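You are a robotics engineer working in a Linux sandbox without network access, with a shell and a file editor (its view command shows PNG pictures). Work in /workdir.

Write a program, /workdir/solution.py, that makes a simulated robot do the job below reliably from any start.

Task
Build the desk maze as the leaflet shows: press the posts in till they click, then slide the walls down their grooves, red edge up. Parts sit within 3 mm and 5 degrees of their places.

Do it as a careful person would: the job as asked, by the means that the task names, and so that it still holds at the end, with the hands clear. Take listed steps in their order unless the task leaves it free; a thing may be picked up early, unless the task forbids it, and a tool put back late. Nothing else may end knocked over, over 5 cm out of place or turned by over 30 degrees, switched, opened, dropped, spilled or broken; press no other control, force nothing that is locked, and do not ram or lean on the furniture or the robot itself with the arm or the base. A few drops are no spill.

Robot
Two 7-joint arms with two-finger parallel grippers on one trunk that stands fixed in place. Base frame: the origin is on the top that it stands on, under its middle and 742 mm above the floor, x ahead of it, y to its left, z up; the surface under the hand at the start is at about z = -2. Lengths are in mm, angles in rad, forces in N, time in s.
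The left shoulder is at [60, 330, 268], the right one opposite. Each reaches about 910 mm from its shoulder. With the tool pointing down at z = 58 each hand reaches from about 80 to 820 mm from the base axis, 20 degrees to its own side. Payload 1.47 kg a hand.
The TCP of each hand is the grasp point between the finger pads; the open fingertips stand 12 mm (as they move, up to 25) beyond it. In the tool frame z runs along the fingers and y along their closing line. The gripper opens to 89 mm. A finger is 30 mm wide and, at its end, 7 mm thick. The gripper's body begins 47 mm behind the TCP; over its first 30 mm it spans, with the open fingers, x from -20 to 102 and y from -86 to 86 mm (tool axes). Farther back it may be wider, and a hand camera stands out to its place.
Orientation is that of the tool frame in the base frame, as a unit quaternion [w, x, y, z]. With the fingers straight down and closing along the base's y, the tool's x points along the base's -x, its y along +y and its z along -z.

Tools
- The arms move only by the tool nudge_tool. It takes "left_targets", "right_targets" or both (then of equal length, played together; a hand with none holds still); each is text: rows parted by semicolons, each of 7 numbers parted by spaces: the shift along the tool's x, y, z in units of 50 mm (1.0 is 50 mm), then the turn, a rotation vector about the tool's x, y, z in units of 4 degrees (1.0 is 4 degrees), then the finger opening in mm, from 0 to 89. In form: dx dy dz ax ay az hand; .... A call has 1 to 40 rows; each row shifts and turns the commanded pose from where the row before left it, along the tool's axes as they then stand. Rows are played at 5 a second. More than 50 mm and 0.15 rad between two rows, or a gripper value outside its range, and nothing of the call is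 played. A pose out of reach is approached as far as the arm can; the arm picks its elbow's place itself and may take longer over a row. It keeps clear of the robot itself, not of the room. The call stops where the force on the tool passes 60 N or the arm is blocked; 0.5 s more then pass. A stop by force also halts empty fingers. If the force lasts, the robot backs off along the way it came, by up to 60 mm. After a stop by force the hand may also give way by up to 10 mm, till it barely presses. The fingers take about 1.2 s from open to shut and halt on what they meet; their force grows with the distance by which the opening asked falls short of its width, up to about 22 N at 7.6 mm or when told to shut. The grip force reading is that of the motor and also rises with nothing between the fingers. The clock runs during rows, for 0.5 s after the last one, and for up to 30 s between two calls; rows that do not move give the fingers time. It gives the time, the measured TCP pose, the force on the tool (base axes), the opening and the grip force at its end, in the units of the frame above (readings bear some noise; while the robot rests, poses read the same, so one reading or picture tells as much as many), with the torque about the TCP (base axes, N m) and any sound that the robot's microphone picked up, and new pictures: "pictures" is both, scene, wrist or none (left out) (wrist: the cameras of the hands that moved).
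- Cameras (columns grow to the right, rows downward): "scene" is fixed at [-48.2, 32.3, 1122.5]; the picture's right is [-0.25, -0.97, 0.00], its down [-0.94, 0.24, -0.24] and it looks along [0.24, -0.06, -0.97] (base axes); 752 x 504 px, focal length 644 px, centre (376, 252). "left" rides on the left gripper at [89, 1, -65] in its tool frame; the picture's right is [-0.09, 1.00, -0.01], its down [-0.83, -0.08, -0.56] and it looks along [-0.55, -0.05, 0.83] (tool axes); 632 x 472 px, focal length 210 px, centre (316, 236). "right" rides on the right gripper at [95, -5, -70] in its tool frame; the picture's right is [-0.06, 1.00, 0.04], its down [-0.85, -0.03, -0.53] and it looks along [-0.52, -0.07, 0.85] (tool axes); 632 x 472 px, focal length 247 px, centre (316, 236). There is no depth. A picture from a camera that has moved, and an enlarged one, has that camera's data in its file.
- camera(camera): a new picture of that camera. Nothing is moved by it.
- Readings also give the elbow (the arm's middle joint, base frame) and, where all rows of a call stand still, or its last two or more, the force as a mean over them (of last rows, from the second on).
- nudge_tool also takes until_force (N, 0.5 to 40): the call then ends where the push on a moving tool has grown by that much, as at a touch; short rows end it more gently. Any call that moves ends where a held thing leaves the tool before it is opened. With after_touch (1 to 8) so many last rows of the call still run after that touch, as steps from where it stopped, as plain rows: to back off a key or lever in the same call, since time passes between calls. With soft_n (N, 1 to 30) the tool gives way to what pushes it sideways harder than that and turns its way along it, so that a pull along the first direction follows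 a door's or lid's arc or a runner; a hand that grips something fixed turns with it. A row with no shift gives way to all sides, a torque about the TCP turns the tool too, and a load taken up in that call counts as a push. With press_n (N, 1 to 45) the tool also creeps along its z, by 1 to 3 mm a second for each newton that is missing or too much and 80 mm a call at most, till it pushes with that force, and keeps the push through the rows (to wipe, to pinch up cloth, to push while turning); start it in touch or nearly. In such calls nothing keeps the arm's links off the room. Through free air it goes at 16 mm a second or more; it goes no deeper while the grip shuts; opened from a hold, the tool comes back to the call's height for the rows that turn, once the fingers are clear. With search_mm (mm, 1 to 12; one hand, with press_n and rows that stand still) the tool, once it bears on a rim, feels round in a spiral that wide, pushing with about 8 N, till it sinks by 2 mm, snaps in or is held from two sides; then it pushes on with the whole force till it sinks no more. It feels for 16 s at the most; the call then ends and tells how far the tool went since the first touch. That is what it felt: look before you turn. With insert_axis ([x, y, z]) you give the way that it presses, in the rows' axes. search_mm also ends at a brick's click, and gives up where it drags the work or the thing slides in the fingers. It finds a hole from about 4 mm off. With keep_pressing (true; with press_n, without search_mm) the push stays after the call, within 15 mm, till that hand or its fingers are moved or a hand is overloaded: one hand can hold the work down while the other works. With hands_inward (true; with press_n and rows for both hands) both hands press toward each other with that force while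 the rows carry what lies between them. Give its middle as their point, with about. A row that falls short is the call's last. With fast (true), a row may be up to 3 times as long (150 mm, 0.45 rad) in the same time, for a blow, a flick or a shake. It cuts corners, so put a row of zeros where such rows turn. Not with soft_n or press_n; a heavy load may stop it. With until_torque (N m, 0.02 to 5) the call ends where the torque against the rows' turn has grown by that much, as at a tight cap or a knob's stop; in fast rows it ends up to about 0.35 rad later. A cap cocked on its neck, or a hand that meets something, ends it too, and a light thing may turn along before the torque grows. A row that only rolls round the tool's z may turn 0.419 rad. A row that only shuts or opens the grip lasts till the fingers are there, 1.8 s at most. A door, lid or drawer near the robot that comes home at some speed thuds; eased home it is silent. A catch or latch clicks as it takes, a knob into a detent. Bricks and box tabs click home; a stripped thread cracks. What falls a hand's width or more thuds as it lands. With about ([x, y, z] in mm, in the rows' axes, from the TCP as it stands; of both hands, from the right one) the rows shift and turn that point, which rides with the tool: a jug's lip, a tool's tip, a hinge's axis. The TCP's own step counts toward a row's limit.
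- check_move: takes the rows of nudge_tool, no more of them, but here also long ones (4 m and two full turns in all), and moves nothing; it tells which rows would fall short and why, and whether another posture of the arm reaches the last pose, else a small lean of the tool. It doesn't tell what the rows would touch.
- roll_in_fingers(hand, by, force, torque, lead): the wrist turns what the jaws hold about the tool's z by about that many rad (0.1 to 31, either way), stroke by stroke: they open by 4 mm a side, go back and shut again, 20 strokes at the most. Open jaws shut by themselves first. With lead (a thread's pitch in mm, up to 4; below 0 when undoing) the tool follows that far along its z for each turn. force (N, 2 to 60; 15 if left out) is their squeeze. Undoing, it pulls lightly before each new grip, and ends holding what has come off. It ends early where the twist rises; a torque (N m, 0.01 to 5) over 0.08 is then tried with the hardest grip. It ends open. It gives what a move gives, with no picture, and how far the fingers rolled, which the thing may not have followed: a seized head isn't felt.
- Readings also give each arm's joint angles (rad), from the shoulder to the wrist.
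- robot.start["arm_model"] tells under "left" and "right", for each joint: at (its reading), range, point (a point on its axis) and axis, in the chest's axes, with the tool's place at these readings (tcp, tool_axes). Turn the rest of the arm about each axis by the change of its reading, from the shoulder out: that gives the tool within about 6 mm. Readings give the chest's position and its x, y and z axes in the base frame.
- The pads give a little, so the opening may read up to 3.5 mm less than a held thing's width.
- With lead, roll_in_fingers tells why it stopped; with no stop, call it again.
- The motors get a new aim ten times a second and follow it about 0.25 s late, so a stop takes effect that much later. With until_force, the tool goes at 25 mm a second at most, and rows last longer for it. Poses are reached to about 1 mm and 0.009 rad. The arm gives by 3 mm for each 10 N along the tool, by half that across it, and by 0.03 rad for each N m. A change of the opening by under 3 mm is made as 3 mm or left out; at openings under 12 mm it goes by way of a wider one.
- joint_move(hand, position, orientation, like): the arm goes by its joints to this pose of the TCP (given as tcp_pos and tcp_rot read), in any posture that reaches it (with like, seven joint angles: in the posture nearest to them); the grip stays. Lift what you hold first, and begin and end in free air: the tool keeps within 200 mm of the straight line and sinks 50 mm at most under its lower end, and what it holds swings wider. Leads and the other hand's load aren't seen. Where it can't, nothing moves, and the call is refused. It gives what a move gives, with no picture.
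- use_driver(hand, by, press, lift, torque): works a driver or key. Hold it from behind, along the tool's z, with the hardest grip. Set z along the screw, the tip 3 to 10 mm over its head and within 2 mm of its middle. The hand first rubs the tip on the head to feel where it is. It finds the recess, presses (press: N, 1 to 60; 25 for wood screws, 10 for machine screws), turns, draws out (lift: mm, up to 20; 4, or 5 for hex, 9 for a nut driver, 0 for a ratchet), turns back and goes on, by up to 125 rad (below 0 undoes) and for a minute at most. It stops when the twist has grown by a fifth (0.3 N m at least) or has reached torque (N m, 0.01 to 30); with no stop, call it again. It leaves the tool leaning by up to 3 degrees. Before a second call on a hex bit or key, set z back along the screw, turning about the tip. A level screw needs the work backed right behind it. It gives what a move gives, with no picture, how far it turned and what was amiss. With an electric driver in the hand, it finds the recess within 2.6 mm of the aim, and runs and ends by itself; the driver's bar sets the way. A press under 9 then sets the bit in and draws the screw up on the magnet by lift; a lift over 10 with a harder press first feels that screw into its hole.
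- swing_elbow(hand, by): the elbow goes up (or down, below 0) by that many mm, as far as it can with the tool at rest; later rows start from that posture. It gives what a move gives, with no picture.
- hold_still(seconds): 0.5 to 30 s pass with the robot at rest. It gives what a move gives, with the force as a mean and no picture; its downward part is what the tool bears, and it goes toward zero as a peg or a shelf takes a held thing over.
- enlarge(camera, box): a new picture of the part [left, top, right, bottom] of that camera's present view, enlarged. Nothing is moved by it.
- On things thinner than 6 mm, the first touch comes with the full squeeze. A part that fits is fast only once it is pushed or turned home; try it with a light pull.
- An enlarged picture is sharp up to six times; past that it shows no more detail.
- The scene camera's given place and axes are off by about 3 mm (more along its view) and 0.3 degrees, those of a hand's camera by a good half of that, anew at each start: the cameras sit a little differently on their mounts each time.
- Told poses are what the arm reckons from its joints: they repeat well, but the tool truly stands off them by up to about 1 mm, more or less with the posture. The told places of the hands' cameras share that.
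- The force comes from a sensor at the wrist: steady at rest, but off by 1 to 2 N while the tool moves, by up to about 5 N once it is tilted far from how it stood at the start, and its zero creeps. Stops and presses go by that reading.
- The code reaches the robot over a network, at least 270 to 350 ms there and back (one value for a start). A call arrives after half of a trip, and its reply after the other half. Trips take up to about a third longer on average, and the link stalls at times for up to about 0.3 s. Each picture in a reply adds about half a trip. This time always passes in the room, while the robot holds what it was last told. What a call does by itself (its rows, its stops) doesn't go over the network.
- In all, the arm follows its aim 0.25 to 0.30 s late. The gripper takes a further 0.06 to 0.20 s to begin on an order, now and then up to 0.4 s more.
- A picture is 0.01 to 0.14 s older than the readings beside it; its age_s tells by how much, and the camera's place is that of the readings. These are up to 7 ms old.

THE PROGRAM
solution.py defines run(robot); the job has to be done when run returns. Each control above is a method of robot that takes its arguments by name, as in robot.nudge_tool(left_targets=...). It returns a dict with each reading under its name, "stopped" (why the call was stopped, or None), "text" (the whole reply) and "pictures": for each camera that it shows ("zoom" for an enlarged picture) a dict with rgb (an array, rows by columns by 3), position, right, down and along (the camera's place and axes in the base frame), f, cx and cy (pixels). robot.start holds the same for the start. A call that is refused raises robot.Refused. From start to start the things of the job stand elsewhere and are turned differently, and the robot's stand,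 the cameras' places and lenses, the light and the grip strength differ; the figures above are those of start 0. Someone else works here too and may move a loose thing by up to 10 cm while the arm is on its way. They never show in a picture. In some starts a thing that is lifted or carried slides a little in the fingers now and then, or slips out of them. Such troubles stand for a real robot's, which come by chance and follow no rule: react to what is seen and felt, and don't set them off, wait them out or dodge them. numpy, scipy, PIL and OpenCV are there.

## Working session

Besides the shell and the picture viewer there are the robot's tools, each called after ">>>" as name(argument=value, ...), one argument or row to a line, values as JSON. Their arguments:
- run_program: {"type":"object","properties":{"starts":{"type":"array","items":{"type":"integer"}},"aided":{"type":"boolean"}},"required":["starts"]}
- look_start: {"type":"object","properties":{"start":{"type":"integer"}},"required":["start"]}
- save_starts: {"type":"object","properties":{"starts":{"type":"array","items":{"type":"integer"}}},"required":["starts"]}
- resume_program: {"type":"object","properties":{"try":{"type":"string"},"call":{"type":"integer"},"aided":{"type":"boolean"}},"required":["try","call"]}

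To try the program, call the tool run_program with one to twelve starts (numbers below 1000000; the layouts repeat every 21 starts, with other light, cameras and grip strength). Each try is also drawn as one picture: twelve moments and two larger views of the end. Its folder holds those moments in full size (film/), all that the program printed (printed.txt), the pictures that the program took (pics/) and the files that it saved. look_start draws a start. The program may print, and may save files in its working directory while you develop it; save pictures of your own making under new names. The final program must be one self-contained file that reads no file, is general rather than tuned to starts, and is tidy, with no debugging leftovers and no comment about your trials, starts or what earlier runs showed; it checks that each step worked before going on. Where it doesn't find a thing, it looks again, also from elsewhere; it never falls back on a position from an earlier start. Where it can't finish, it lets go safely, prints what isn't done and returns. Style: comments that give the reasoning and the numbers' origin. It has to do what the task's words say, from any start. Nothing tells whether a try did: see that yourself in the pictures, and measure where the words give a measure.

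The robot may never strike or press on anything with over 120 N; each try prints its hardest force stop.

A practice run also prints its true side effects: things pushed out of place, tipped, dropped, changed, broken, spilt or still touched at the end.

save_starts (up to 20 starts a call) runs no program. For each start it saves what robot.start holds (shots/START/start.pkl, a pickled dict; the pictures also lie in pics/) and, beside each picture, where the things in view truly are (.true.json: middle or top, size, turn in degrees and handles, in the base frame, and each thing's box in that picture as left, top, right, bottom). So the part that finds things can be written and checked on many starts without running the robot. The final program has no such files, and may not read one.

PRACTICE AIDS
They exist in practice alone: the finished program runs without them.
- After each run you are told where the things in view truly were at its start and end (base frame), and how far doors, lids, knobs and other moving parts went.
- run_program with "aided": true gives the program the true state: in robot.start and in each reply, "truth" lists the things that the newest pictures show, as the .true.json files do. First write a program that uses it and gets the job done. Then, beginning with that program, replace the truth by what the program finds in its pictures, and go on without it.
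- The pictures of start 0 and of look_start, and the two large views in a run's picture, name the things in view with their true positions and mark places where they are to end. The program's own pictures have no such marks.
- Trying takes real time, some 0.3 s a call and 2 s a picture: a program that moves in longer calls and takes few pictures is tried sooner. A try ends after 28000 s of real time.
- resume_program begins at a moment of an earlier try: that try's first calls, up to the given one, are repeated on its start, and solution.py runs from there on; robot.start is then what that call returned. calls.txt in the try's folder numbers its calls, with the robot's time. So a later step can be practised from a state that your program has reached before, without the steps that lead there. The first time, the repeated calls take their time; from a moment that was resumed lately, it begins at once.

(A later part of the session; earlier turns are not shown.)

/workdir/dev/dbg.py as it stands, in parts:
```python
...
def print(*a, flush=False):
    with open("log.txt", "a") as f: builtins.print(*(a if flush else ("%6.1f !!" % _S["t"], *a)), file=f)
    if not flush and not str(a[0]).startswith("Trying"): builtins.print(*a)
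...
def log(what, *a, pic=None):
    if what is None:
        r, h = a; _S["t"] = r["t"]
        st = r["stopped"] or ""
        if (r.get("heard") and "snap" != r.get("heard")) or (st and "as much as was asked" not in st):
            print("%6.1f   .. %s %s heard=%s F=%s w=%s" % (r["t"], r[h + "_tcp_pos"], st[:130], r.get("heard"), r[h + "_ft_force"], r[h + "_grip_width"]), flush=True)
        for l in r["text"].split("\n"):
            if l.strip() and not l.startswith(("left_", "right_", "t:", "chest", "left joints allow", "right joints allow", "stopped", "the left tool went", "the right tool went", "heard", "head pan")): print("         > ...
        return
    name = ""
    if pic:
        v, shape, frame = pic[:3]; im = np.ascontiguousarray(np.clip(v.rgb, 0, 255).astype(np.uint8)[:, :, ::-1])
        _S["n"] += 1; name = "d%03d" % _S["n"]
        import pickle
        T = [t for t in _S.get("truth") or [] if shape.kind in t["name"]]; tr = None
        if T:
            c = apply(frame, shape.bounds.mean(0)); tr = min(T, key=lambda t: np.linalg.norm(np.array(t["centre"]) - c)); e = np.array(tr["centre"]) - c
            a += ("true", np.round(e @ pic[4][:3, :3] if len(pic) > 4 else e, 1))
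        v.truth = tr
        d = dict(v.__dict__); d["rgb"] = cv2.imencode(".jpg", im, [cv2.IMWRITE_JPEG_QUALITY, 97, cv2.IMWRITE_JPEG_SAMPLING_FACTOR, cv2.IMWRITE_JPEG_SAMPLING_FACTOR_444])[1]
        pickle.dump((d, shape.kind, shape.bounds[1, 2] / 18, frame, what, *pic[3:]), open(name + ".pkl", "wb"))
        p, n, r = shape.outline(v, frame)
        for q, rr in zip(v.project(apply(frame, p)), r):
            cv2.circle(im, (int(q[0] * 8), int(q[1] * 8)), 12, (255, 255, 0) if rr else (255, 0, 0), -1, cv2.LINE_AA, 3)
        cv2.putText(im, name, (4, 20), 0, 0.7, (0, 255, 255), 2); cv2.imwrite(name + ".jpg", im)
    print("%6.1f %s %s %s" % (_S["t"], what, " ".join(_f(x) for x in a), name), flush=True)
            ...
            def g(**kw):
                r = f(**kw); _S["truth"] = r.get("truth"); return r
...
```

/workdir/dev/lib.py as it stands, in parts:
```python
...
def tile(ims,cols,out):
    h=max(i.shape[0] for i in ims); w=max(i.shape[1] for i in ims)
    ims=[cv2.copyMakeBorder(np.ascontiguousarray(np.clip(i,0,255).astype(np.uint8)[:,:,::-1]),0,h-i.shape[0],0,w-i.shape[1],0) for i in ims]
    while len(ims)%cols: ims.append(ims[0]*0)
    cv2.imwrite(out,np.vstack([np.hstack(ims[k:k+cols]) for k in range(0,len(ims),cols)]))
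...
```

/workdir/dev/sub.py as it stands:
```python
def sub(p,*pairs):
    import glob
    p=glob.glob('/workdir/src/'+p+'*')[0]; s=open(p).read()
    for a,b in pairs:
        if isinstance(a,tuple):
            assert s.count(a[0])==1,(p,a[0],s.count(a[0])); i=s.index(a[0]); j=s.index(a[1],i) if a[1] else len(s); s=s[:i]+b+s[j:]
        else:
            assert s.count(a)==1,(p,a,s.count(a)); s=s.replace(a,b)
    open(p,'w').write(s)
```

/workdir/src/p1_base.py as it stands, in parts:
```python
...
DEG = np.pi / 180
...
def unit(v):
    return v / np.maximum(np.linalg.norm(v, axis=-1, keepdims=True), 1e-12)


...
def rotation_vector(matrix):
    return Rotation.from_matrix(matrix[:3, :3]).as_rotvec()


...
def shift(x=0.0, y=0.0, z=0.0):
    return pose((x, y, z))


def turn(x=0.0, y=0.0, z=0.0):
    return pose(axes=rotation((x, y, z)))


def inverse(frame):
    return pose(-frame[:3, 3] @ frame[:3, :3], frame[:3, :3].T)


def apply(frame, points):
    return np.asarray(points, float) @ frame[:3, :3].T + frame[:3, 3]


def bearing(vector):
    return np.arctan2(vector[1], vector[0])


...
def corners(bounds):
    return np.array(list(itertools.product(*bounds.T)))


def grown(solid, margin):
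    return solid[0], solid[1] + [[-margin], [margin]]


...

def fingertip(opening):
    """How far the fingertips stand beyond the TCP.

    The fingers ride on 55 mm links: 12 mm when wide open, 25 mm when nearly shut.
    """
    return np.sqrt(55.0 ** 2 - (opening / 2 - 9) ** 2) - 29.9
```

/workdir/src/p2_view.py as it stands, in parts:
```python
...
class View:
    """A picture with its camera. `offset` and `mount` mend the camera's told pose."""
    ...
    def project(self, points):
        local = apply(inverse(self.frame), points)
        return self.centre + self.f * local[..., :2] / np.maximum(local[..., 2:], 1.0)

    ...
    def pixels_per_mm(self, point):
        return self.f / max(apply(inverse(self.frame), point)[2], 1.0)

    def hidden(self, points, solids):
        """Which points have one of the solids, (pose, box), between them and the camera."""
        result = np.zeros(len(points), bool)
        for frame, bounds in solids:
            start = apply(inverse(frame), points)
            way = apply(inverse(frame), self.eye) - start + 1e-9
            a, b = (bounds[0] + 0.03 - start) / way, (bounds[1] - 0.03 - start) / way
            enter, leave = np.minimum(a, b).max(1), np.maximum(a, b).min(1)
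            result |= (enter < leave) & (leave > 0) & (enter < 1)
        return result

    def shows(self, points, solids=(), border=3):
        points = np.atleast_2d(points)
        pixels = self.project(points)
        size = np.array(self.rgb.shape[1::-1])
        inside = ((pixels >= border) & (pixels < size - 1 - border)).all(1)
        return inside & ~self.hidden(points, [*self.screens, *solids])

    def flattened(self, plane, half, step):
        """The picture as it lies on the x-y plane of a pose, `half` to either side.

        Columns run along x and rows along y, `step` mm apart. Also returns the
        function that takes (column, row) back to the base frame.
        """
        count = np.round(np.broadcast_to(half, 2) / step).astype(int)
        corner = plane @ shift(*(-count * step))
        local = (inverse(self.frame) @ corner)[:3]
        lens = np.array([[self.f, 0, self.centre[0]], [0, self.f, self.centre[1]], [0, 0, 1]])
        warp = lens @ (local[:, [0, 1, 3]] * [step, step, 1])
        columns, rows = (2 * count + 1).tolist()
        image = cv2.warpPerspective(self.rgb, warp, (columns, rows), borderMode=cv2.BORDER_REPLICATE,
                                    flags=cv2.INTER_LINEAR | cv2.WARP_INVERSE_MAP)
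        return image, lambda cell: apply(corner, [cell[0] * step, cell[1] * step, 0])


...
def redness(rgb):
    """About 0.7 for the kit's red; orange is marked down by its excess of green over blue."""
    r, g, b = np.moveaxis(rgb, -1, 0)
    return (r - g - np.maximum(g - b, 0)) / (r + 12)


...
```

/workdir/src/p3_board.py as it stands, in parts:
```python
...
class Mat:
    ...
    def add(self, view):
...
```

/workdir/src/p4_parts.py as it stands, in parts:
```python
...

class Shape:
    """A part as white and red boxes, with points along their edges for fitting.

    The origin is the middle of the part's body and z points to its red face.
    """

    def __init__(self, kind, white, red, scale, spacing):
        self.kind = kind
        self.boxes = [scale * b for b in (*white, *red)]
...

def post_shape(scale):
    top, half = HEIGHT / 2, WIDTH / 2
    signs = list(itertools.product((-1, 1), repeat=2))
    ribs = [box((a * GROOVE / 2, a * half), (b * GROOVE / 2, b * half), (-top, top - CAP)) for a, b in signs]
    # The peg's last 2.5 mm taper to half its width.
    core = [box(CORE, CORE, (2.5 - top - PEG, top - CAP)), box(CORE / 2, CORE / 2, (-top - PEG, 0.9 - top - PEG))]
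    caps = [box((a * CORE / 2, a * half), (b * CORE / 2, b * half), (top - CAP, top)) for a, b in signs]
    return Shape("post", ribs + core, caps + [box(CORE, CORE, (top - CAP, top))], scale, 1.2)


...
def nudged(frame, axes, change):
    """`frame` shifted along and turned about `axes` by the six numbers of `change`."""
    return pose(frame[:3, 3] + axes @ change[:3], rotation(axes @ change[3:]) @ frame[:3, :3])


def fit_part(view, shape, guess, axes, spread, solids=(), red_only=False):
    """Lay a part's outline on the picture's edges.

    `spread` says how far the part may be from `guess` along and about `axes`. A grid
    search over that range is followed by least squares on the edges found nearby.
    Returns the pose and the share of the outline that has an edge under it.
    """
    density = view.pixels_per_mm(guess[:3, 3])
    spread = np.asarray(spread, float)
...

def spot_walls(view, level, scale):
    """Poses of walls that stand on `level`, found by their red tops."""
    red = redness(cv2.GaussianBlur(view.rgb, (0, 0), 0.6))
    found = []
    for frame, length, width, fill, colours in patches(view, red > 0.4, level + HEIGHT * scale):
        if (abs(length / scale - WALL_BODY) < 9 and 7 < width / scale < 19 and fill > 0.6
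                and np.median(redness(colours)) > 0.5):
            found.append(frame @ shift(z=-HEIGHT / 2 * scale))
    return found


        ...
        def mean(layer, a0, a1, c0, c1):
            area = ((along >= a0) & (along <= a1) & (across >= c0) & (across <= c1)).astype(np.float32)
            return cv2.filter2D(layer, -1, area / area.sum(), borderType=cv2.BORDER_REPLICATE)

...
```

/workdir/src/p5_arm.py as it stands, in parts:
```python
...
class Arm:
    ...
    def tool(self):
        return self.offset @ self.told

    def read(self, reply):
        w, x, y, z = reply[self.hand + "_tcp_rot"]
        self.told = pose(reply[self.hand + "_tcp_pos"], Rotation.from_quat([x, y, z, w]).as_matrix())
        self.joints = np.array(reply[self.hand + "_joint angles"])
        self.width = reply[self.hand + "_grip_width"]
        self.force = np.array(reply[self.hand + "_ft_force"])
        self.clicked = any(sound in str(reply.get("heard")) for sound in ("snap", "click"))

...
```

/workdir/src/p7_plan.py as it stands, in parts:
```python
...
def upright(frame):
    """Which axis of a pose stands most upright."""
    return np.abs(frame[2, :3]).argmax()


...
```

View /workdir/view/a.png

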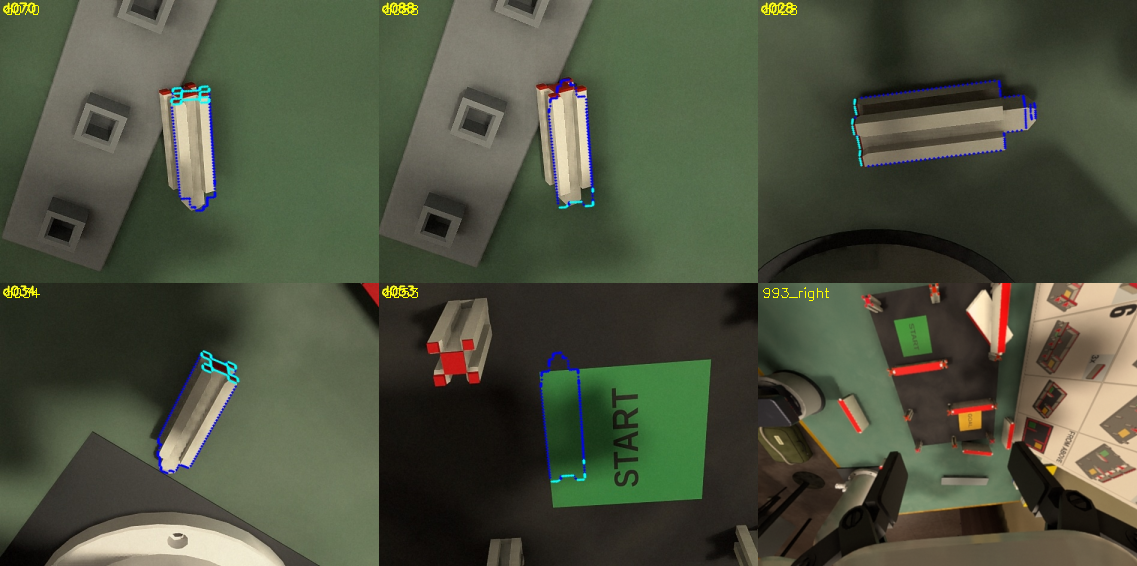

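```bash
cd /workdir/dev; cp -r ../src ../src_bak1; python - <<'E'
from sub import sub
sub('p1',('def fingertip(','''def crossed(starts, end, boxes):
    """Which of the lines from these starts to one end pass through any of the boxes."""
    boxes, starts = np.asarray(boxes), starts[:, None]
    way = end - starts + 1e-9
    a, b = (boxes[:, 0] + 0.03 - starts) / way, (boxes[:, 1] - 0.03 - starts) / way
    enter, leave = np.minimum(a, b).max(2), np.maximum(a, b).min(2)
    return ((enter < leave) & (leave > 0) & (enter < 1)).any(1)


def fingertip('''))
sub('p2',(('    def hidden(','    def flattened('),'''    def shows(self, points, solids=(), border=3):
        """Which points are in the picture, with no finger and none of the solids before them."""
        points = np.atleast_2d(points)
        pixels = self.project(points)
        size = np.array(self.rgb.shape[1::-1])
        shown = ((pixels >= border) & (pixels < size - 1 - border)).all(1)
        for frame, bounds in (*self.screens, *solids):
            shown &= ~crossed(apply(inverse(frame), points), apply(inverse(frame), self.eye), [bounds])
        return shown

'''))
sub('p4',(('class Shape:','def post_shape'),'''OUTER, INNER, RED = range(3)  # kinds of edges: white on a darker ground, white on white, red on anything


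class Shape:
    """A part as white and red boxes, with points along their edges for fitting.

    The origin is the middle of the part's body and z points to its red face.
    """

    def __init__(self, kind, white, red, scale, spacing):
        self.kind = kind
        self.boxes = scale * np.array([*white, *red])
        self.bounds = np.array([self.boxes.min((0, 1)), self.boxes.max((0, 1))])
        self.size = self.bounds[1] - self.bounds[0]
        rows = []
        for k, bounds in enumerate(self.boxes):
            is_red = k >= len(white)
            others = np.delete(self.boxes, k, 0)[is_red * len(white):]
            for along, a, b in itertools.product(range(3), (0, 1), (0, 1)):
                u, v = (along + 1) % 3, (along + 2) % 3
                low, high = bounds[:, along]
                gap = spacing / 2 if high - low < 15 else spacing  # short edges fix the ends
                count = int((high - low) / gap) if high - low > 1 else 0
                for t in (np.arange(count) + 1) / (count + 1):
                    point = np.zeros(3)
                    point[[along, u, v]] = low + t * (high - low), bounds[a, u], bounds[b, v]
                    faces = (2 * a - 1) * np.eye(3)[u], (2 * b - 1) * np.eye(3)[v]
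                    if not ((others[:, 0] < point + 0.01) & (point - 0.01 < others[:, 1])).all(1).any():
                        rows.append((point, np.eye(3)[along], faces, is_red))
        self.points, self.tangents, self.faces, self.red = (np.array(c) for c in zip(*rows))

    def edges(self, view, frame, every=1):
        """The edge points that face the camera, their outward normals in the picture, and their kinds."""
        eye = apply(inverse(frame), view.eye)
        facing = (np.einsum("nkd,nd->nk", self.faces, eye - self.points) > 0).sum(1)
        chosen = np.flatnonzero((facing == 1) | (facing == 2) & ~self.red)[::every]
        chosen = chosen[~crossed(self.points[chosen], eye, self.boxes)]
        points, tangents = self.points[chosen], self.tangents[chosen]
        out = unit(np.cross(tangents, eye - points))
        out *= np.where(np.sum(out * self.faces[chosen].sum(1), 1, keepdims=True) < 0, -1, 1)
        backed = crossed(2 * (points + 0.4 * out) - eye, eye, self.boxes) | (facing[chosen] == 2)
        # An edge and the eye span a plane; its normal, in the camera's axes, is that of the edge's image.
        normals = unit(out @ (inverse(view.frame) @ frame)[:2, :3].T)
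        return points, normals, np.where(self.red[chosen], RED, np.where(backed, INNER, OUTER))


'''),
(('def fit_part(','def spot_walls'),'''def edge_layers(view):
    """Brightness and redness. White stands out best in the red channel, as the mat is green."""
    return np.log(view.rgb[..., 0] + 8), 2 * np.clip(redness(view.rgb), 0.1, 0.9)


def strength(white, red, kinds):
    """How well a fall in brightness or redness suits an edge. In shade, white may be the darker side."""
    return np.where(kinds == RED, red, np.maximum(white, np.where(kinds == INNER, -1, -0.4) * white))


def match_part(view, shape, guesses, axes, spread, solids):
    """Slide each guess over a coarse map of the picture's edges: [(score, guess, shift along axes)]."""
    cell = max(shape.size.max() / 55 * view.pixels_per_mm(guesses[0][:3, 3]), 1.0)
    small = [cv2.resize(layer, None, fx=1 / cell, fy=1 / cell, interpolation=cv2.INTER_AREA)
             for layer in edge_layers(view)]
    slopes = [(cv2.Sobel(layer, -1, 1, 0) + 1j * cv2.Sobel(layer, -1, 0, 1)) / -4 for layer in small]
    known = np.zeros(small[0].shape, np.uint8)  # where other things account for the edges
    for frame, bounds in solids:
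        tips = apply(frame, corners(grown((frame, bounds), 1.5)[1]))
        if (apply(inverse(view.frame), tips)[:, 2] > 20).all():
            cv2.fillConvexPoly(known, cv2.convexHull((view.project(tips) / cell).astype(np.int32)), 1)
    maps = np.full((3, 24, *np.add(known.shape, 2)), 0.15, np.float32)
    for kind, k in itertools.product(range(3), range(24)):
        falls = [(slope * np.exp(-1j * k * np.pi / 12)).real for slope in slopes]
        white, red = (fall * (fall / (np.abs(slope) + 1e-6)) ** 10 for fall, slope in zip(falls, slopes))
        answer = np.tanh(np.maximum(strength(white, red, kind), 0) / 0.25).astype(np.float32)
        answer = cv2.GaussianBlur(cv2.dilate(answer, None), (0, 0), 0.8)
        maps[kind, k, 1:-1, 1:-1] = np.where(known, 0.15 + 0.3 * answer, answer)

    middle = guesses[0][:3, 3]
    effect = (view.project(middle + axes.T) - view.project(middle)).T * spread[:3] / cell
    reach = np.ceil(np.abs(effect).sum(1)).astype(int)
    steps = np.mgrid[-reach[0]:reach[0] + 1, -reach[1]:reach[1] + 1].reshape(2, -1).T
    shifts = steps @ np.linalg.pinv(effect).T
    steps, shifts = (column[np.abs(shifts).max(1) <= 1] for column in (steps, shifts))
    matches = []
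    for guess in guesses:
        points, normals, kinds = shape.edges(view, guess, every=3)
        cells = ((view.project(apply(guess, points)) + 0.5) // cell).astype(int) + 1
        columns, rows = (np.clip(cells[:, k] + steps[:, k, None], 0, maps.shape[3 - k] - 1) for k in (0, 1))
        directions = np.round(bearing(normals.T) * 12 / np.pi).astype(int) % 24
        score = maps[kinds, directions, rows, columns] @ weights(normals) - 0.02 * np.sum(shifts ** 2, 1)
        matches.append((score.max(), guess, shifts[score.argmax()] * spread[:3]))
    return sorted(matches, key=lambda match: -match[0])


def lengthwise(normals):
    """Which edge points belong to the long sides. Those fit wherever the part has slid along them."""
    return np.abs(normals @ np.linalg.eigh(normals.T @ normals)[1][:, 1]) > 0.9


def weights(normals):
    """Weights that give the ends as much say as the long sides."""
    sides = lengthwise(normals)
    return 0.5 / np.where(sides, sides.sum(), (~sides).sum())


def fit_part(view, shape, guesses, axes, spread, solids=(), tries=2):
    """Lay a part's edges on those of the picture.

    `spread` says how far the part may be from a guess, along and about `axes`. The
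    guesses that match best are refined by least squares on the edges found nearby.
    Returns the best pose and the share of its edges that the picture bears out.
    """
    density = view.pixels_per_mm(guesses[0][:3, 3])
    spread = np.asarray(spread, float)
    layers = [cv2.GaussianBlur(layer, (0, 0), max(0.15 * density, 0.9)) for layer in edge_layers(view)]

    def refine(guess, change):
        for reach in (shape.size.max() / 25, shape.size.max() / 40, 1.0, 0.7, 0.7):
            frame = nudged(guess, axes, change)
            points, normals, kinds = shape.edges(view, frame)
            shown = view.shows(apply(frame, points), solids, border=6)
            points, normals, kinds = points[shown], normals[shown], kinds[shown]
            if len(points) < 25:
                return guess, 0.0
            pixels = view.project(apply(frame, points))
            offsets = np.linspace(-1, 1, 41) * max(reach * density, 2.5)
            inner, outer = ((pixels + (offsets[:, None, None] + gap) * normals).astype(np.float32)
                            for gap in (-1.5, 1.5))
            slope = strength(*(cv2.remap(layer, inner, None, cv2.INTER_LINEAR, borderMode=cv2.BORDER_REPLICATE)
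                               - cv2.remap(layer, outer, None, cv2.INTER_LINEAR, borderMode=cv2.BORDER_REPLICATE)
                               for layer in layers), kinds)
            # Of several edges within reach, a near one goes before a stronger one.
            crests = (slope[1:-1] >= slope[:-2]) & (slope[1:-1] > slope[2:]) & (slope[1:-1] > 0.05)
            merit = crests * np.tanh(slope[1:-1] / 0.2) * (1 - 0.7 * (offsets[1:-1, None] / offsets[-1]) ** 2)
            found, trust = offsets[1:-1][merit.argmax(0)], merit.max(0)

            def misfit(x):
                moved = view.project(apply(nudged(guess, axes, x), points)) - pixels
                across = (np.sum(moved * normals, 1) - found) / density / 0.15
                # Points on one edge err alike, so all of them count as some 20 sightings.
                return np.r_[np.sign(across) * np.sqrt(np.log1p(across ** 2) * trust * 20 / len(points)),
                             2 * x / spread]

            change = least_squares(misfit, change, x_scale=spread, max_nfev=12).x
        borne_out = np.minimum(2 * trust, 1) * (np.abs(found) < max(0.35 * density, 1))
        sides = lengthwise(normals)
        return nudged(guess, axes, change), np.sqrt(np.prod([borne_out[group].sum() / max(group.sum(), 8)
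                                                            for group in (sides, ~sides)]))

    return max((refine(guess, np.r_[moved, 0, 0, 0])
                for _, guess, moved in match_part(view, shape, guesses, axes, spread, solids)[:tries]),
               key=lambda fit: fit[1])


def lying_poses(shape, frame, eye, levels, yaws, tilted):
    """Ways in which a part that is seen in the direction of `frame` may rest on one of these levels."""
    long = shape.size.argmax()
    flat = turn(y=np.pi / 2) if long == 2 else np.eye(4)  # its length along x
    rolls = np.arange(0, 90 if long == 2 else 360, 15 if tilted else 90) * DEG
    pitches = np.arange(-35, 36, 7) * DEG if tilted else (0,)
    yaws = bearing(frame[:, long]) + np.add.outer((0, np.pi)[:1 + (long == 2)], yaws).ravel()
    ray = apply(frame, shape.bounds.mean(0)) - eye
    poses = []
    for level, yaw, pitch, roll in itertools.product(levels, yaws, pitches, rolls):
        turned = turn(z=yaw) @ turn(y=pitch) @ turn(x=roll) @ flat
        height = level + np.abs(turned[2, :3]) @ shape.size / 2
        if level == levels[0] or abs(pitch) < 0.01:
            poses.append(shift(*(eye + ray * (height - eye[2]) / ray[2])) @ turned @ shift(*-shape.bounds.mean(0)))
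    return poses


'''))
E
cat >> lib.py <<'E'
def load(f):
    d,kind,scale,frame,what,*rest=pickle.load(open(f,'rb')); v=View.__new__(View); v.__dict__.update(d); v.rgb=cv2.imdecode(d['rgb'],1)[:,:,::-1].astype(np.float32)
    key=kind,round(scale,4)
    if key not in _SH: _SH[key]=(post_shape if kind=='post' else wall_shape)(scale)
    return v,_SH[key],frame,what,rest
_SH={}
def draw(v,shape,frame,text=''):
    im=np.ascontiguousarray(v.rgb.copy()); p,n,k=shape.edges(v,frame)
    for q,kk in zip(v.project(apply(frame,p)),k): cv2.circle(im,(int(round(q[0]*8)),int(round(q[1]*8))),10,[(0,0,255),(255,0,255),(0,255,255)][kk],-1,cv2.LINE_AA,3)
    cv2.putText(im,text,(4,22),0,0.8,(255,255,0),2); return im
E
sed -i 's/p, n, r = shape.outline(v, frame)/p, n, r = shape.edges(v, frame)/; s/(255, 255, 0) if rr else (255, 0, 0)/[(255,0,0),(255,0,255),(255,255,0)][rr]/' dbg.py
cat > t13.py <<'E'
exec(open('lib.py').read())
rows=[];ims=[]
for f in sorted(glob.glob('../runs/01[36]*/d*.pkl')):
    v,sh,old,what,rest=load(f)
    if what!='examine' or upright(rest[0])==2 and sh.kind=='post': continue
    t0=time.time(); g=rest[0]; lv=g[2,3]-np.abs(g[2,:3])@sh.size/2
    fr,s=fit_part(v,sh,lying_poses(sh,g,v.eye,[lv],np.arange(-28,29,7)*DEG,False),np.eye(3),(14,14,.5,.02,.02,.15),tries=3); t1=time.time()-t0
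    tr=getattr(v,'truth',None); real=None if '013' in f else bool(tr and np.linalg.norm(np.array(tr['centre'])-g[:3,3])<22)
    s2=t2=0
    if s<0.7 and (real is not False or len(rows)%4==0):
        t0=time.time(); fr,s2=fit_part(v,sh,lying_poses(sh,g,v.eye,[lv],np.arange(-28,29,7)*DEG,True),np.eye(3),(14,14,5,.2,.2,.2),tries=6); t2=time.time()-t0
        if real is not False or s2>0.45: ims.append(draw(v,sh,fr,'%s %.2f %.2f %s'%(f[-11:-4],s,s2,real)))
    rows.append((sh.kind,real,s,s2,t1,t2))
for k in('post','wall'):
    for r in (True,False):
        a=np.array([x[2:] for x in rows if x[0]==k and (x[1] is not False)==r]); print(k,r,len(a),np.percentile(a[:,0],[0,10,25,50,90,100]),np.sort(a[a[:,1]>0,1]),a[:,2].mean(),a[:,3].max())
print(len(ims)); tile([cv2.resize(i,None,fx=.5,fy=.5,interpolation=cv2.INTER_AREA) for i in ims[:20]],5,'../view/a.png')
E
time python t13.py
```

```text
post True 52 [0.72 0.78 0.81 0.84 0.88 0.94] [] 0.32225993963388294 0.0
post False 96 [0.   0.13 0.19 0.24 0.83 0.92] [0.06 0.15 0.18 0.24 0.25 0.31 0.33 0.33 0.35 0.36 0.37 0.38 0.38 0.41 0.42 0.48 0.89 0.9  0.9 ] 0.3382401739557584 2.7738890647888184
wall True 37 [0.25 0.6  0.81 0.87 0.96 0.99] [0.57 0.59 0.61 0.72] 0.22685309358545253 1.4429094791412354
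wall False 3 [0.33 0.33 0.34 0.35 0.37 0.37] [0.38] 0.22956450780232748 1.4454421997070312
8
real	1m56.735s
user	1m56.055s
sys	0m0.512s
```

View /workdir/view/a.png

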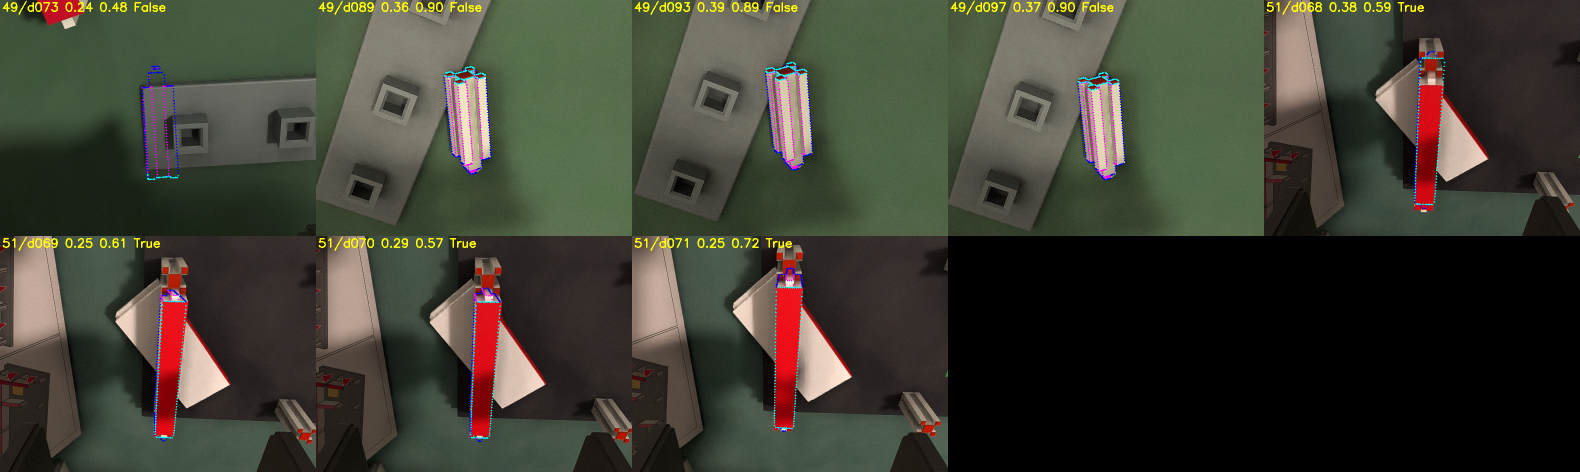

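```bash
cd /workdir/dev; cat > t14.py <<'E'
exec(open('lib.py').read())
rng=np.random.default_rng(0); G=collections.defaultdict(list); last=None; ims=[]
for f in sorted(glob.glob('../runs/01[36]*/d*.pkl')):
    if pickle.load(open(f,'rb'))[4]!='inspect' or 'start50/d02' in f: continue
    v,sh,old,what,(g,tool)=load(f)
    if last is not None and np.allclose(last,g): continue
    last=g; key=sh.kind+('B' if (inverse(tool)@g)[2,2]<-.7 else 'A')
    if len(G[key])>=45: continue
    A=tool[:3,:3]; rel=lambda a,b:np.r_[((a-b)[:3,3]@A)[[0,2]],rotation_vector(a@inverse(b))@A[:,1]/DEG]
    def wide(g):
        ray=unit(g[:3,3]-v.eye)@A*(1,0,1)
        return fit_part(v,sh,[nudged(g,A,np.r_[d*ray,0,p,0]) for d in (0,-8,8) for p in np.arange(-36,37,6)*DEG],A,(16,1.4,16,.005,.1,.01),tries=3)
    f1,s1=fit_part(v,sh,[g],A,(1.4,1.4,1.4,.005,.02,.01)); f2,s2=wide(g)
    p=rng.uniform(-1,1,3)*(5,5,.15); g3=nudged(g,A,np.r_[p[0],0,p[1],0,p[2],0]); f3,s3=fit_part(v,sh,[g3],A,(1.4,1.4,1.4,.005,.02,.01)); f4,s4=wide(g3)
    fin=f4 if s4>s3+0.1 else f3
    G[key].append([s1,s2-s1,*np.abs(rel(f1,g)),*np.abs(rel(f2,f1)),s3,*np.abs(rel(fin,f1))])
    if s1<0.55 or s2>s1+0.1: ims+=[draw(v,sh,f1,'%s %.2f'%(f[-11:-4],s1)),draw(v,sh,f2,'%.2f %s'%(s2,rel(f2,g).round(1)))]
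print('s1 s2-s1 | tight dx dz dp | wide dx dz dp | s3 | final')
for k,a in G.items(): print(k,len(a)); print(np.percentile(a,[0,10,50,90,100],axis=0))
print(len(ims)); tile([cv2.resize(i,None,fx=.6,fy=.6,interpolation=cv2.INTER_AREA) for i in ims[:12]],4,'../view/a.png')
E
time python t14.py
```

```text
s1 s2-s1 | tight dx dz dp | wide dx dz dp | s3 | final
postA 45
[[ 0.6  -0.14  0.02  0.    0.    0.06  0.04  0.01  0.21  0.08  0.04  0.04]
 [ 0.67 -0.02  0.05  0.04  0.03  0.27  0.3   0.1   0.34  0.23  0.18  0.12]
 [ 0.82  0.01  0.19  0.35  0.09  0.81  0.77  0.4   0.51  0.7   0.77  0.41]
 [ 0.89  0.05  0.49  0.89  0.29  1.3   1.49  1.04  0.67  1.61  1.38  1.07]
 [ 0.92  0.08  0.89  1.19  0.34  3.34  3.76  7.24  0.77  2.29  1.82  1.84]]
postB 45
[[ 0.35 -0.05  0.01  0.01  0.    0.    0.    0.    0.24  0.08  0.04  0.04]
 [ 0.69 -0.02  0.05  0.03  0.01  0.11  0.11  0.04  0.26  0.19  0.19  0.1 ]
 [ 0.76  0.01  0.25  0.25  0.09  0.65  0.63  0.47  0.46  1.2   0.78  0.63]
 [ 0.86  0.05  0.85  0.76  0.31  2.71  1.92  3.37  0.67  3.28  2.57  4.04]
 [ 0.9   0.44  1.19  1.27  0.55  3.72  4.46  5.45  0.83  5.12  3.97  7.09]]
wallB 45
[[ 0.65 -0.01  0.    0.02  0.    0.    0.    0.    0.    0.    0.01  0.01]
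 [ 0.74 -0.    0.05  0.06  0.01  0.02  0.02  0.01  0.09  0.02  0.02  0.02]
 [ 0.78  0.    0.25  0.26  0.12  0.09  0.13  0.06  0.38  0.1   0.13  0.06]
 [ 0.82  0.02  0.54  0.65  0.23  0.24  0.27  0.15  0.49  0.3   0.31  0.17]
 [ 0.87  0.06  0.94  1.27  0.48  0.7   0.44  0.56  0.67  0.72  0.52  0.58]]
4
real	1m30.309s
user	1m30.283s
sys	0m0.115s
```

View /workdir/view/a.png

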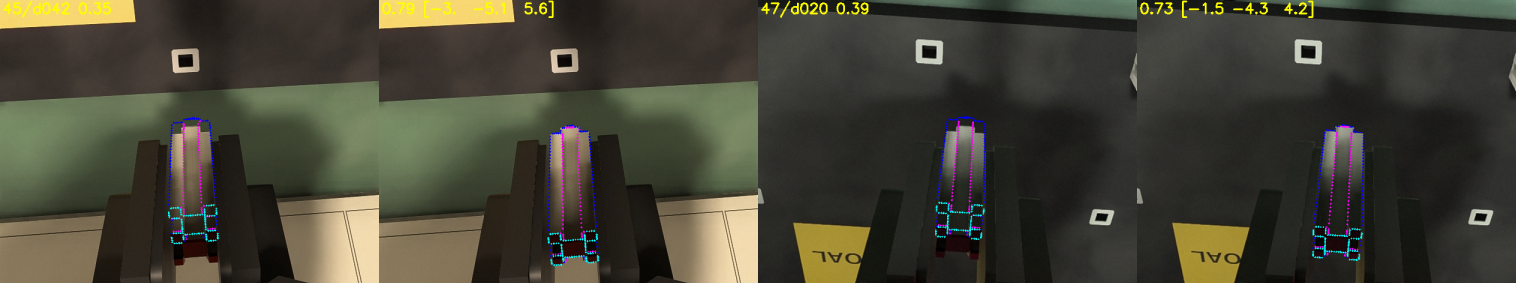

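```bash
cd /workdir; wc -l src/*.py; cat src/p1*.py src/p2*.py
```

```text
  178 src/p1_base.py
  107 src/p2_view.py
  181 src/p3_board.py
  232 src/p4_parts.py
  243 src/p5_arm.py
  117 src/p6_desk.py
  257 src/p7_plan.py
  524 src/p8_build.py
 1839 total
"""Build the desk maze: eight posts into their sockets, then the walls into the grooves.

The hand cameras find the board, the leaflet and the loose parts. Posts lie flat, so
one hand picks a post up and the other takes it by its red end and presses it in.
Walls stand red edge up and go straight from the table into their grooves. Every part
is looked at before it is gripped, in the hand, and again where it has been put.

Units are mm, rad, N and s. Poses are 4 x 4 matrices in the base frame.
"""
import collections
import copy
import itertools

import cv2
import numpy as np
from scipy import ndimage
from scipy.optimize import least_squares
from scipy.spatial.transform import Rotation

HANDS = ("left", "right")
SIDE = {"left": 1, "right": -1}
OTHER = {"left": "right", "right": "left"}
UP = np.array([0.0, 0.0, 1.0])
DEG = np.pi / 180

WIDE = 88.0       # the gripper's widest opening
GAP = 6.0         # between an open finger and its part: thrice what sight and arm are off by
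HOVER = 140.0     # of the TCP over the table in transit: a held wall clears the maze by 40 mm
STAND_OFF = 45.0  # from which the taking hand closes in at a hand-over

# The kit at scale 1, as measured in enlarged pictures. The real kit is a few percent
# larger or smaller as a whole; its scale is taken from the pitch of the sockets.
PITCH = 96.0
WIDTH = 12.0        # of posts and of walls
HEIGHT = 36.0       # of walls, and of posts without their peg
PEG = 8.0           # length of the peg
CORE = 6.0          # width of the peg, which is the post's core between its grooves
GROOVE = 4.6
CAP = 0.6           # thickness of the red layer
WALL_BODY = 82.4
WALL_LENGTH = 88.4  # with both tongues
TONGUE = 3.6
BOARD_THICK = 16.0
BOARD_RIM = 19.0    # from the outer sockets to the board's edge
LABEL = 60.0        # side of the START and GOAL squares
LEAFLET_SLOPE = 60 * DEG  # of the leaflet's stand; the sheet has the A format, lying

# Nodes of the grid are (column, row), seen as on the leaflet: START lies in the cell
# at the front left, GOAL in that at the back right. The corner posts come fitted.
NODES = [(i, j) for j in range(3) for i in range(4)]
CORNERS = [(0, 0), (3, 0), (0, 2), (3, 2)]
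SOCKETS = [node for node in NODES if node not in CORNERS]
EDGES = [(a, b) for a, b in itertools.combinations(NODES, 2)
         if abs(a[0] - b[0]) + abs(a[1] - b[1]) == 1]


class Trouble(Exception):
    """A step has not worked; whoever catches this looks afresh and tries again."""


class Lost(Trouble):
    """The board does not seem to be where it was."""


# --------------------------------------------------------------------------- geometry

def unit(v):
    return v / np.maximum(np.linalg.norm(v, axis=-1, keepdims=True), 1e-12)


def rotation(vector):
    return cv2.Rodrigues(np.asarray(vector, float))[0]


def rotation_vector(matrix):
    return Rotation.from_matrix(matrix[:3, :3]).as_rotvec()


def pose(position=(0, 0, 0), axes=np.eye(3)):
    result = np.eye(4)
    result[:3, :3], result[:3, 3] = axes, position
    return result


def shift(x=0.0, y=0.0, z=0.0):
    return pose((x, y, z))


def turn(x=0.0, y=0.0, z=0.0):
    return pose(axes=rotation((x, y, z)))


def inverse(frame):
    return pose(-frame[:3, 3] @ frame[:3, :3], frame[:3, :3].T)


def apply(frame, points):
    return np.asarray(points, float) @ frame[:3, :3].T + frame[:3, 3]


def bearing(vector):
    return np.arctan2(vector[1], vector[0])


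def wrap(angle, period=2 * np.pi):
    return (angle + period / 2) % period - period / 2


def apart(a, b):
    """Level distance between the origins of two poses."""
    return np.linalg.norm(a[:2, 3] - b[:2, 3])


def downward(position, heading, lean=0.0):
    """Tool pose with the fingers down and the camera behind them, facing `heading`.

    A positive lean swings the fingertips toward the camera's side.
    """
    return shift(*position) @ turn(z=heading) @ turn(y=np.pi + lean)


def box(x, y, z):
    """A box as [low corner, high corner]; a number is a centred size, a pair a range."""
    return np.array([(-v / 2, v / 2) if np.isscalar(v) else sorted(v) for v in (x, y, z)], float).T


def corners(bounds):
    return np.array(list(itertools.product(*bounds.T)))


def grown(solid, margin):
    return solid[0], solid[1] + [[-margin], [margin]]


def rod(start, end, radius):
    """A round bar as solids, (pose, box): four slabs that make an octagon."""
    length = np.linalg.norm(np.subtract(end, start))
    along = np.subtract(end, start) / length
    across = unit(np.cross(along, np.eye(3)[np.abs(along).argmin()]))
    frame = pose(start, np.column_stack([across, np.cross(along, across), along]))
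    return [(frame @ turn(z=k * np.pi / 4), box(2 * radius, 0.8 * radius, (0, length))) for k in range(4)]


def clearance(these, those):
    """The least gap between two lists of solids by separating axes; negative if they overlap."""
    def unpack(solids):
        frames, bounds = (np.array(column) for column in zip(*solids))
        axes = frames[:, :3, :3].transpose(0, 2, 1)
        middles = frames[:, :3, 3] + np.einsum("nk,nkd->nd", bounds.mean(1), axes)
        return middles, axes, axes * (bounds[:, 1] - bounds[:, 0])[..., None] / 2

    (middle_a, axes_a, half_a), (middle_b, axes_b, half_b) = unpack(these), unpack(those)
    between = middle_a[:, None] - middle_b
    rough = (np.abs(between) - np.abs(half_a).sum(1)[:, None] - np.abs(half_b).sum(1)).max(2)
    a, b = np.nonzero(rough <= max(rough.min(), 30))  # gaps over 30 mm need not be exact
    crossed = np.cross(axes_a[a][:, :, None], axes_b[b][:, None]).reshape(-1, 9, 3)
    axes = np.concatenate([axes_a[a], axes_b[b], unit(crossed + 1e-6)], 1)
    spans = np.abs(axes @ np.concatenate([half_a[a], half_b[b]], 1).transpose(0, 2, 1)).sum(2)
    return min((np.abs(np.einsum("nkd,nd->nk", axes, between[a, b])) - spans).max(1).min(), 30)


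def crossed(starts, end, boxes):
    """Which of the lines from these starts to one end pass through any of the boxes."""
    boxes, starts = np.asarray(boxes), starts[:, None]
    way = end - starts + 1e-9
    a, b = (boxes[:, 0] + 0.03 - starts) / way, (boxes[:, 1] - 0.03 - starts) / way
    enter, leave = np.minimum(a, b).max(2), np.maximum(a, b).min(2)
    return ((enter < leave) & (leave > 0) & (enter < 1)).any(1)


def fingertip(opening):
    """How far the fingertips stand beyond the TCP.

    The fingers ride on 55 mm links: 12 mm when wide open, 25 mm when nearly shut.
    """
    return np.sqrt(55.0 ** 2 - (opening / 2 - 9) ** 2) - 29.9


# --------------------------------------------------------------------------- pictures

class View:
    """A picture with its camera. `offset` and `mount` mend the camera's told pose."""

    def __init__(self, picture, offset=np.eye(4), mount=np.eye(4)):
        axes = np.column_stack([picture[k] for k in ("right", "down", "along")])
        self.told = pose(picture["position"], Rotation.from_matrix(axes).as_matrix())
        self.frame = offset @ self.told @ mount
        self.rgb = np.asarray(picture["rgb"], np.float32)
        self.f = picture["f"]
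        self.centre = np.array([picture["cx"], picture["cy"]]) - 0.5  # as array indices
        self.hand = None
        self.screens = []  # (pose, box) of the fingers, which hide what is behind them

    @property
    def eye(self):
        return self.frame[:3, 3]

    def project(self, points):
        local = apply(inverse(self.frame), points)
        return self.centre + self.f * local[..., :2] / np.maximum(local[..., 2:], 1.0)

    def rays(self, pixels):
        return (np.asarray(pixels, float) - self.centre) / self.f @ self.frame[:3, :2].T + self.frame[:3, 2]

    def on_level(self, pixels, z):
        """Where the rays through these pixels meet the level plane at height z."""
        rays = self.rays(pixels)
        return self.eye + rays * (z - self.eye[2]) / np.minimum(rays[..., 2:], -1e-3)

    def pixels_per_mm(self, point):
        return self.f / max(apply(inverse(self.frame), point)[2], 1.0)

    def shows(self, points, solids=(), border=3):
        """Which points are in the picture, with no finger and none of the solids before them."""
        points = np.atleast_2d(points)
        pixels = self.project(points)
        size = np.array(self.rgb.shape[1::-1])
        shown = ((pixels >= border) & (pixels < size - 1 - border)).all(1)
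        for frame, bounds in (*self.screens, *solids):
            shown &= ~crossed(apply(inverse(frame), points), apply(inverse(frame), self.eye), [bounds])
        return shown

    def flattened(self, plane, half, step):
        """The picture as it lies on the x-y plane of a pose, `half` to either side.

        Columns run along x and rows along y, `step` mm apart. Also returns the
        function that takes (column, row) back to the base frame.
        """
        count = np.round(np.broadcast_to(half, 2) / step).astype(int)
        corner = plane @ shift(*(-count * step))
        local = (inverse(self.frame) @ corner)[:3]
        lens = np.array([[self.f, 0, self.centre[0]], [0, self.f, self.centre[1]], [0, 0, 1]])
        warp = lens @ (local[:, [0, 1, 3]] * [step, step, 1])
        columns, rows = (2 * count + 1).tolist()
        image = cv2.warpPerspective(self.rgb, warp, (columns, rows), borderMode=cv2.BORDER_REPLICATE,
                                    flags=cv2.INTER_LINEAR | cv2.WARP_INVERSE_MAP)
        return image, lambda cell: apply(corner, [cell[0] * step, cell[1] * step, 0])


# Colours are judged by ratios, which shade and exposure leave alone. The 12 grey levels
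# added below the line keep the grain of dark places from counting as colour.

def redness(rgb):
    """About 0.7 for the kit's red; orange is marked down by its excess of green over blue."""
    r, g, b = np.moveaxis(rgb, -1, 0)
    return (r - g - np.maximum(g - b, 0)) / (r + 12)


def yellowness(rgb):
    r, g, b = np.moveaxis(rgb, -1, 0)
    return (np.minimum(r, g) - b) / (np.maximum(r, g) + 12)


def greenness(rgb):
    r, g, b = np.moveaxis(rgb, -1, 0)
    return (g - (r + b) / 2) / (g + 12)


def patches(view, mask, z):
    """The mask's blobs as rectangles on the level z: (pose, length, width, fill, pixels)."""
    count, labels, stats, _ = cv2.connectedComponentsWithStats(mask.astype(np.uint8))
    for k in range(1, count):
        left, top, width, height, area = stats[k]
        if area < 20:
            continue
        blob = (labels[top:top + height, left:left + width] == k).astype(np.uint8)
        outline = cv2.findContours(blob, cv2.RETR_EXTERNAL, cv2.CHAIN_APPROX_NONE)[0][0]
        points = view.on_level(outline[:, 0] + [left, top], z)[:, :2].astype(np.float32)
        (x, y), (a, b), angle = cv2.minAreaRect(points)
        fill = cv2.contourArea(points) / max(a * b, 1e-6)
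        if a < b:
            a, b, angle = b, a, angle + 90
        grain = 0.7 / view.pixels_per_mm([x, y, z])  # the outline runs through pixel centres
        colours = view.rgb[top:top + height, left:left + width][blob > 0]
        yield shift(x, y, z) @ turn(z=angle * DEG), a + grain, b + grain, fill, colours


def peak(score):
    """(column, row) of the highest score, refined by parabolas, and that score."""
    row, column = np.add(np.unravel_index(score[1:-1, 1:-1].argmax(), np.subtract(score.shape, 2)), 1)
    lines = score[row, column - 1:column + 2], score[row - 1:row + 2, column]
    finer = [np.clip((a - c) / min(2 * (a - 2 * b + c), -1e-9), -1, 1) for a, b, c in lines]
    return np.array([column, row]) + finer, score[row, column]
```

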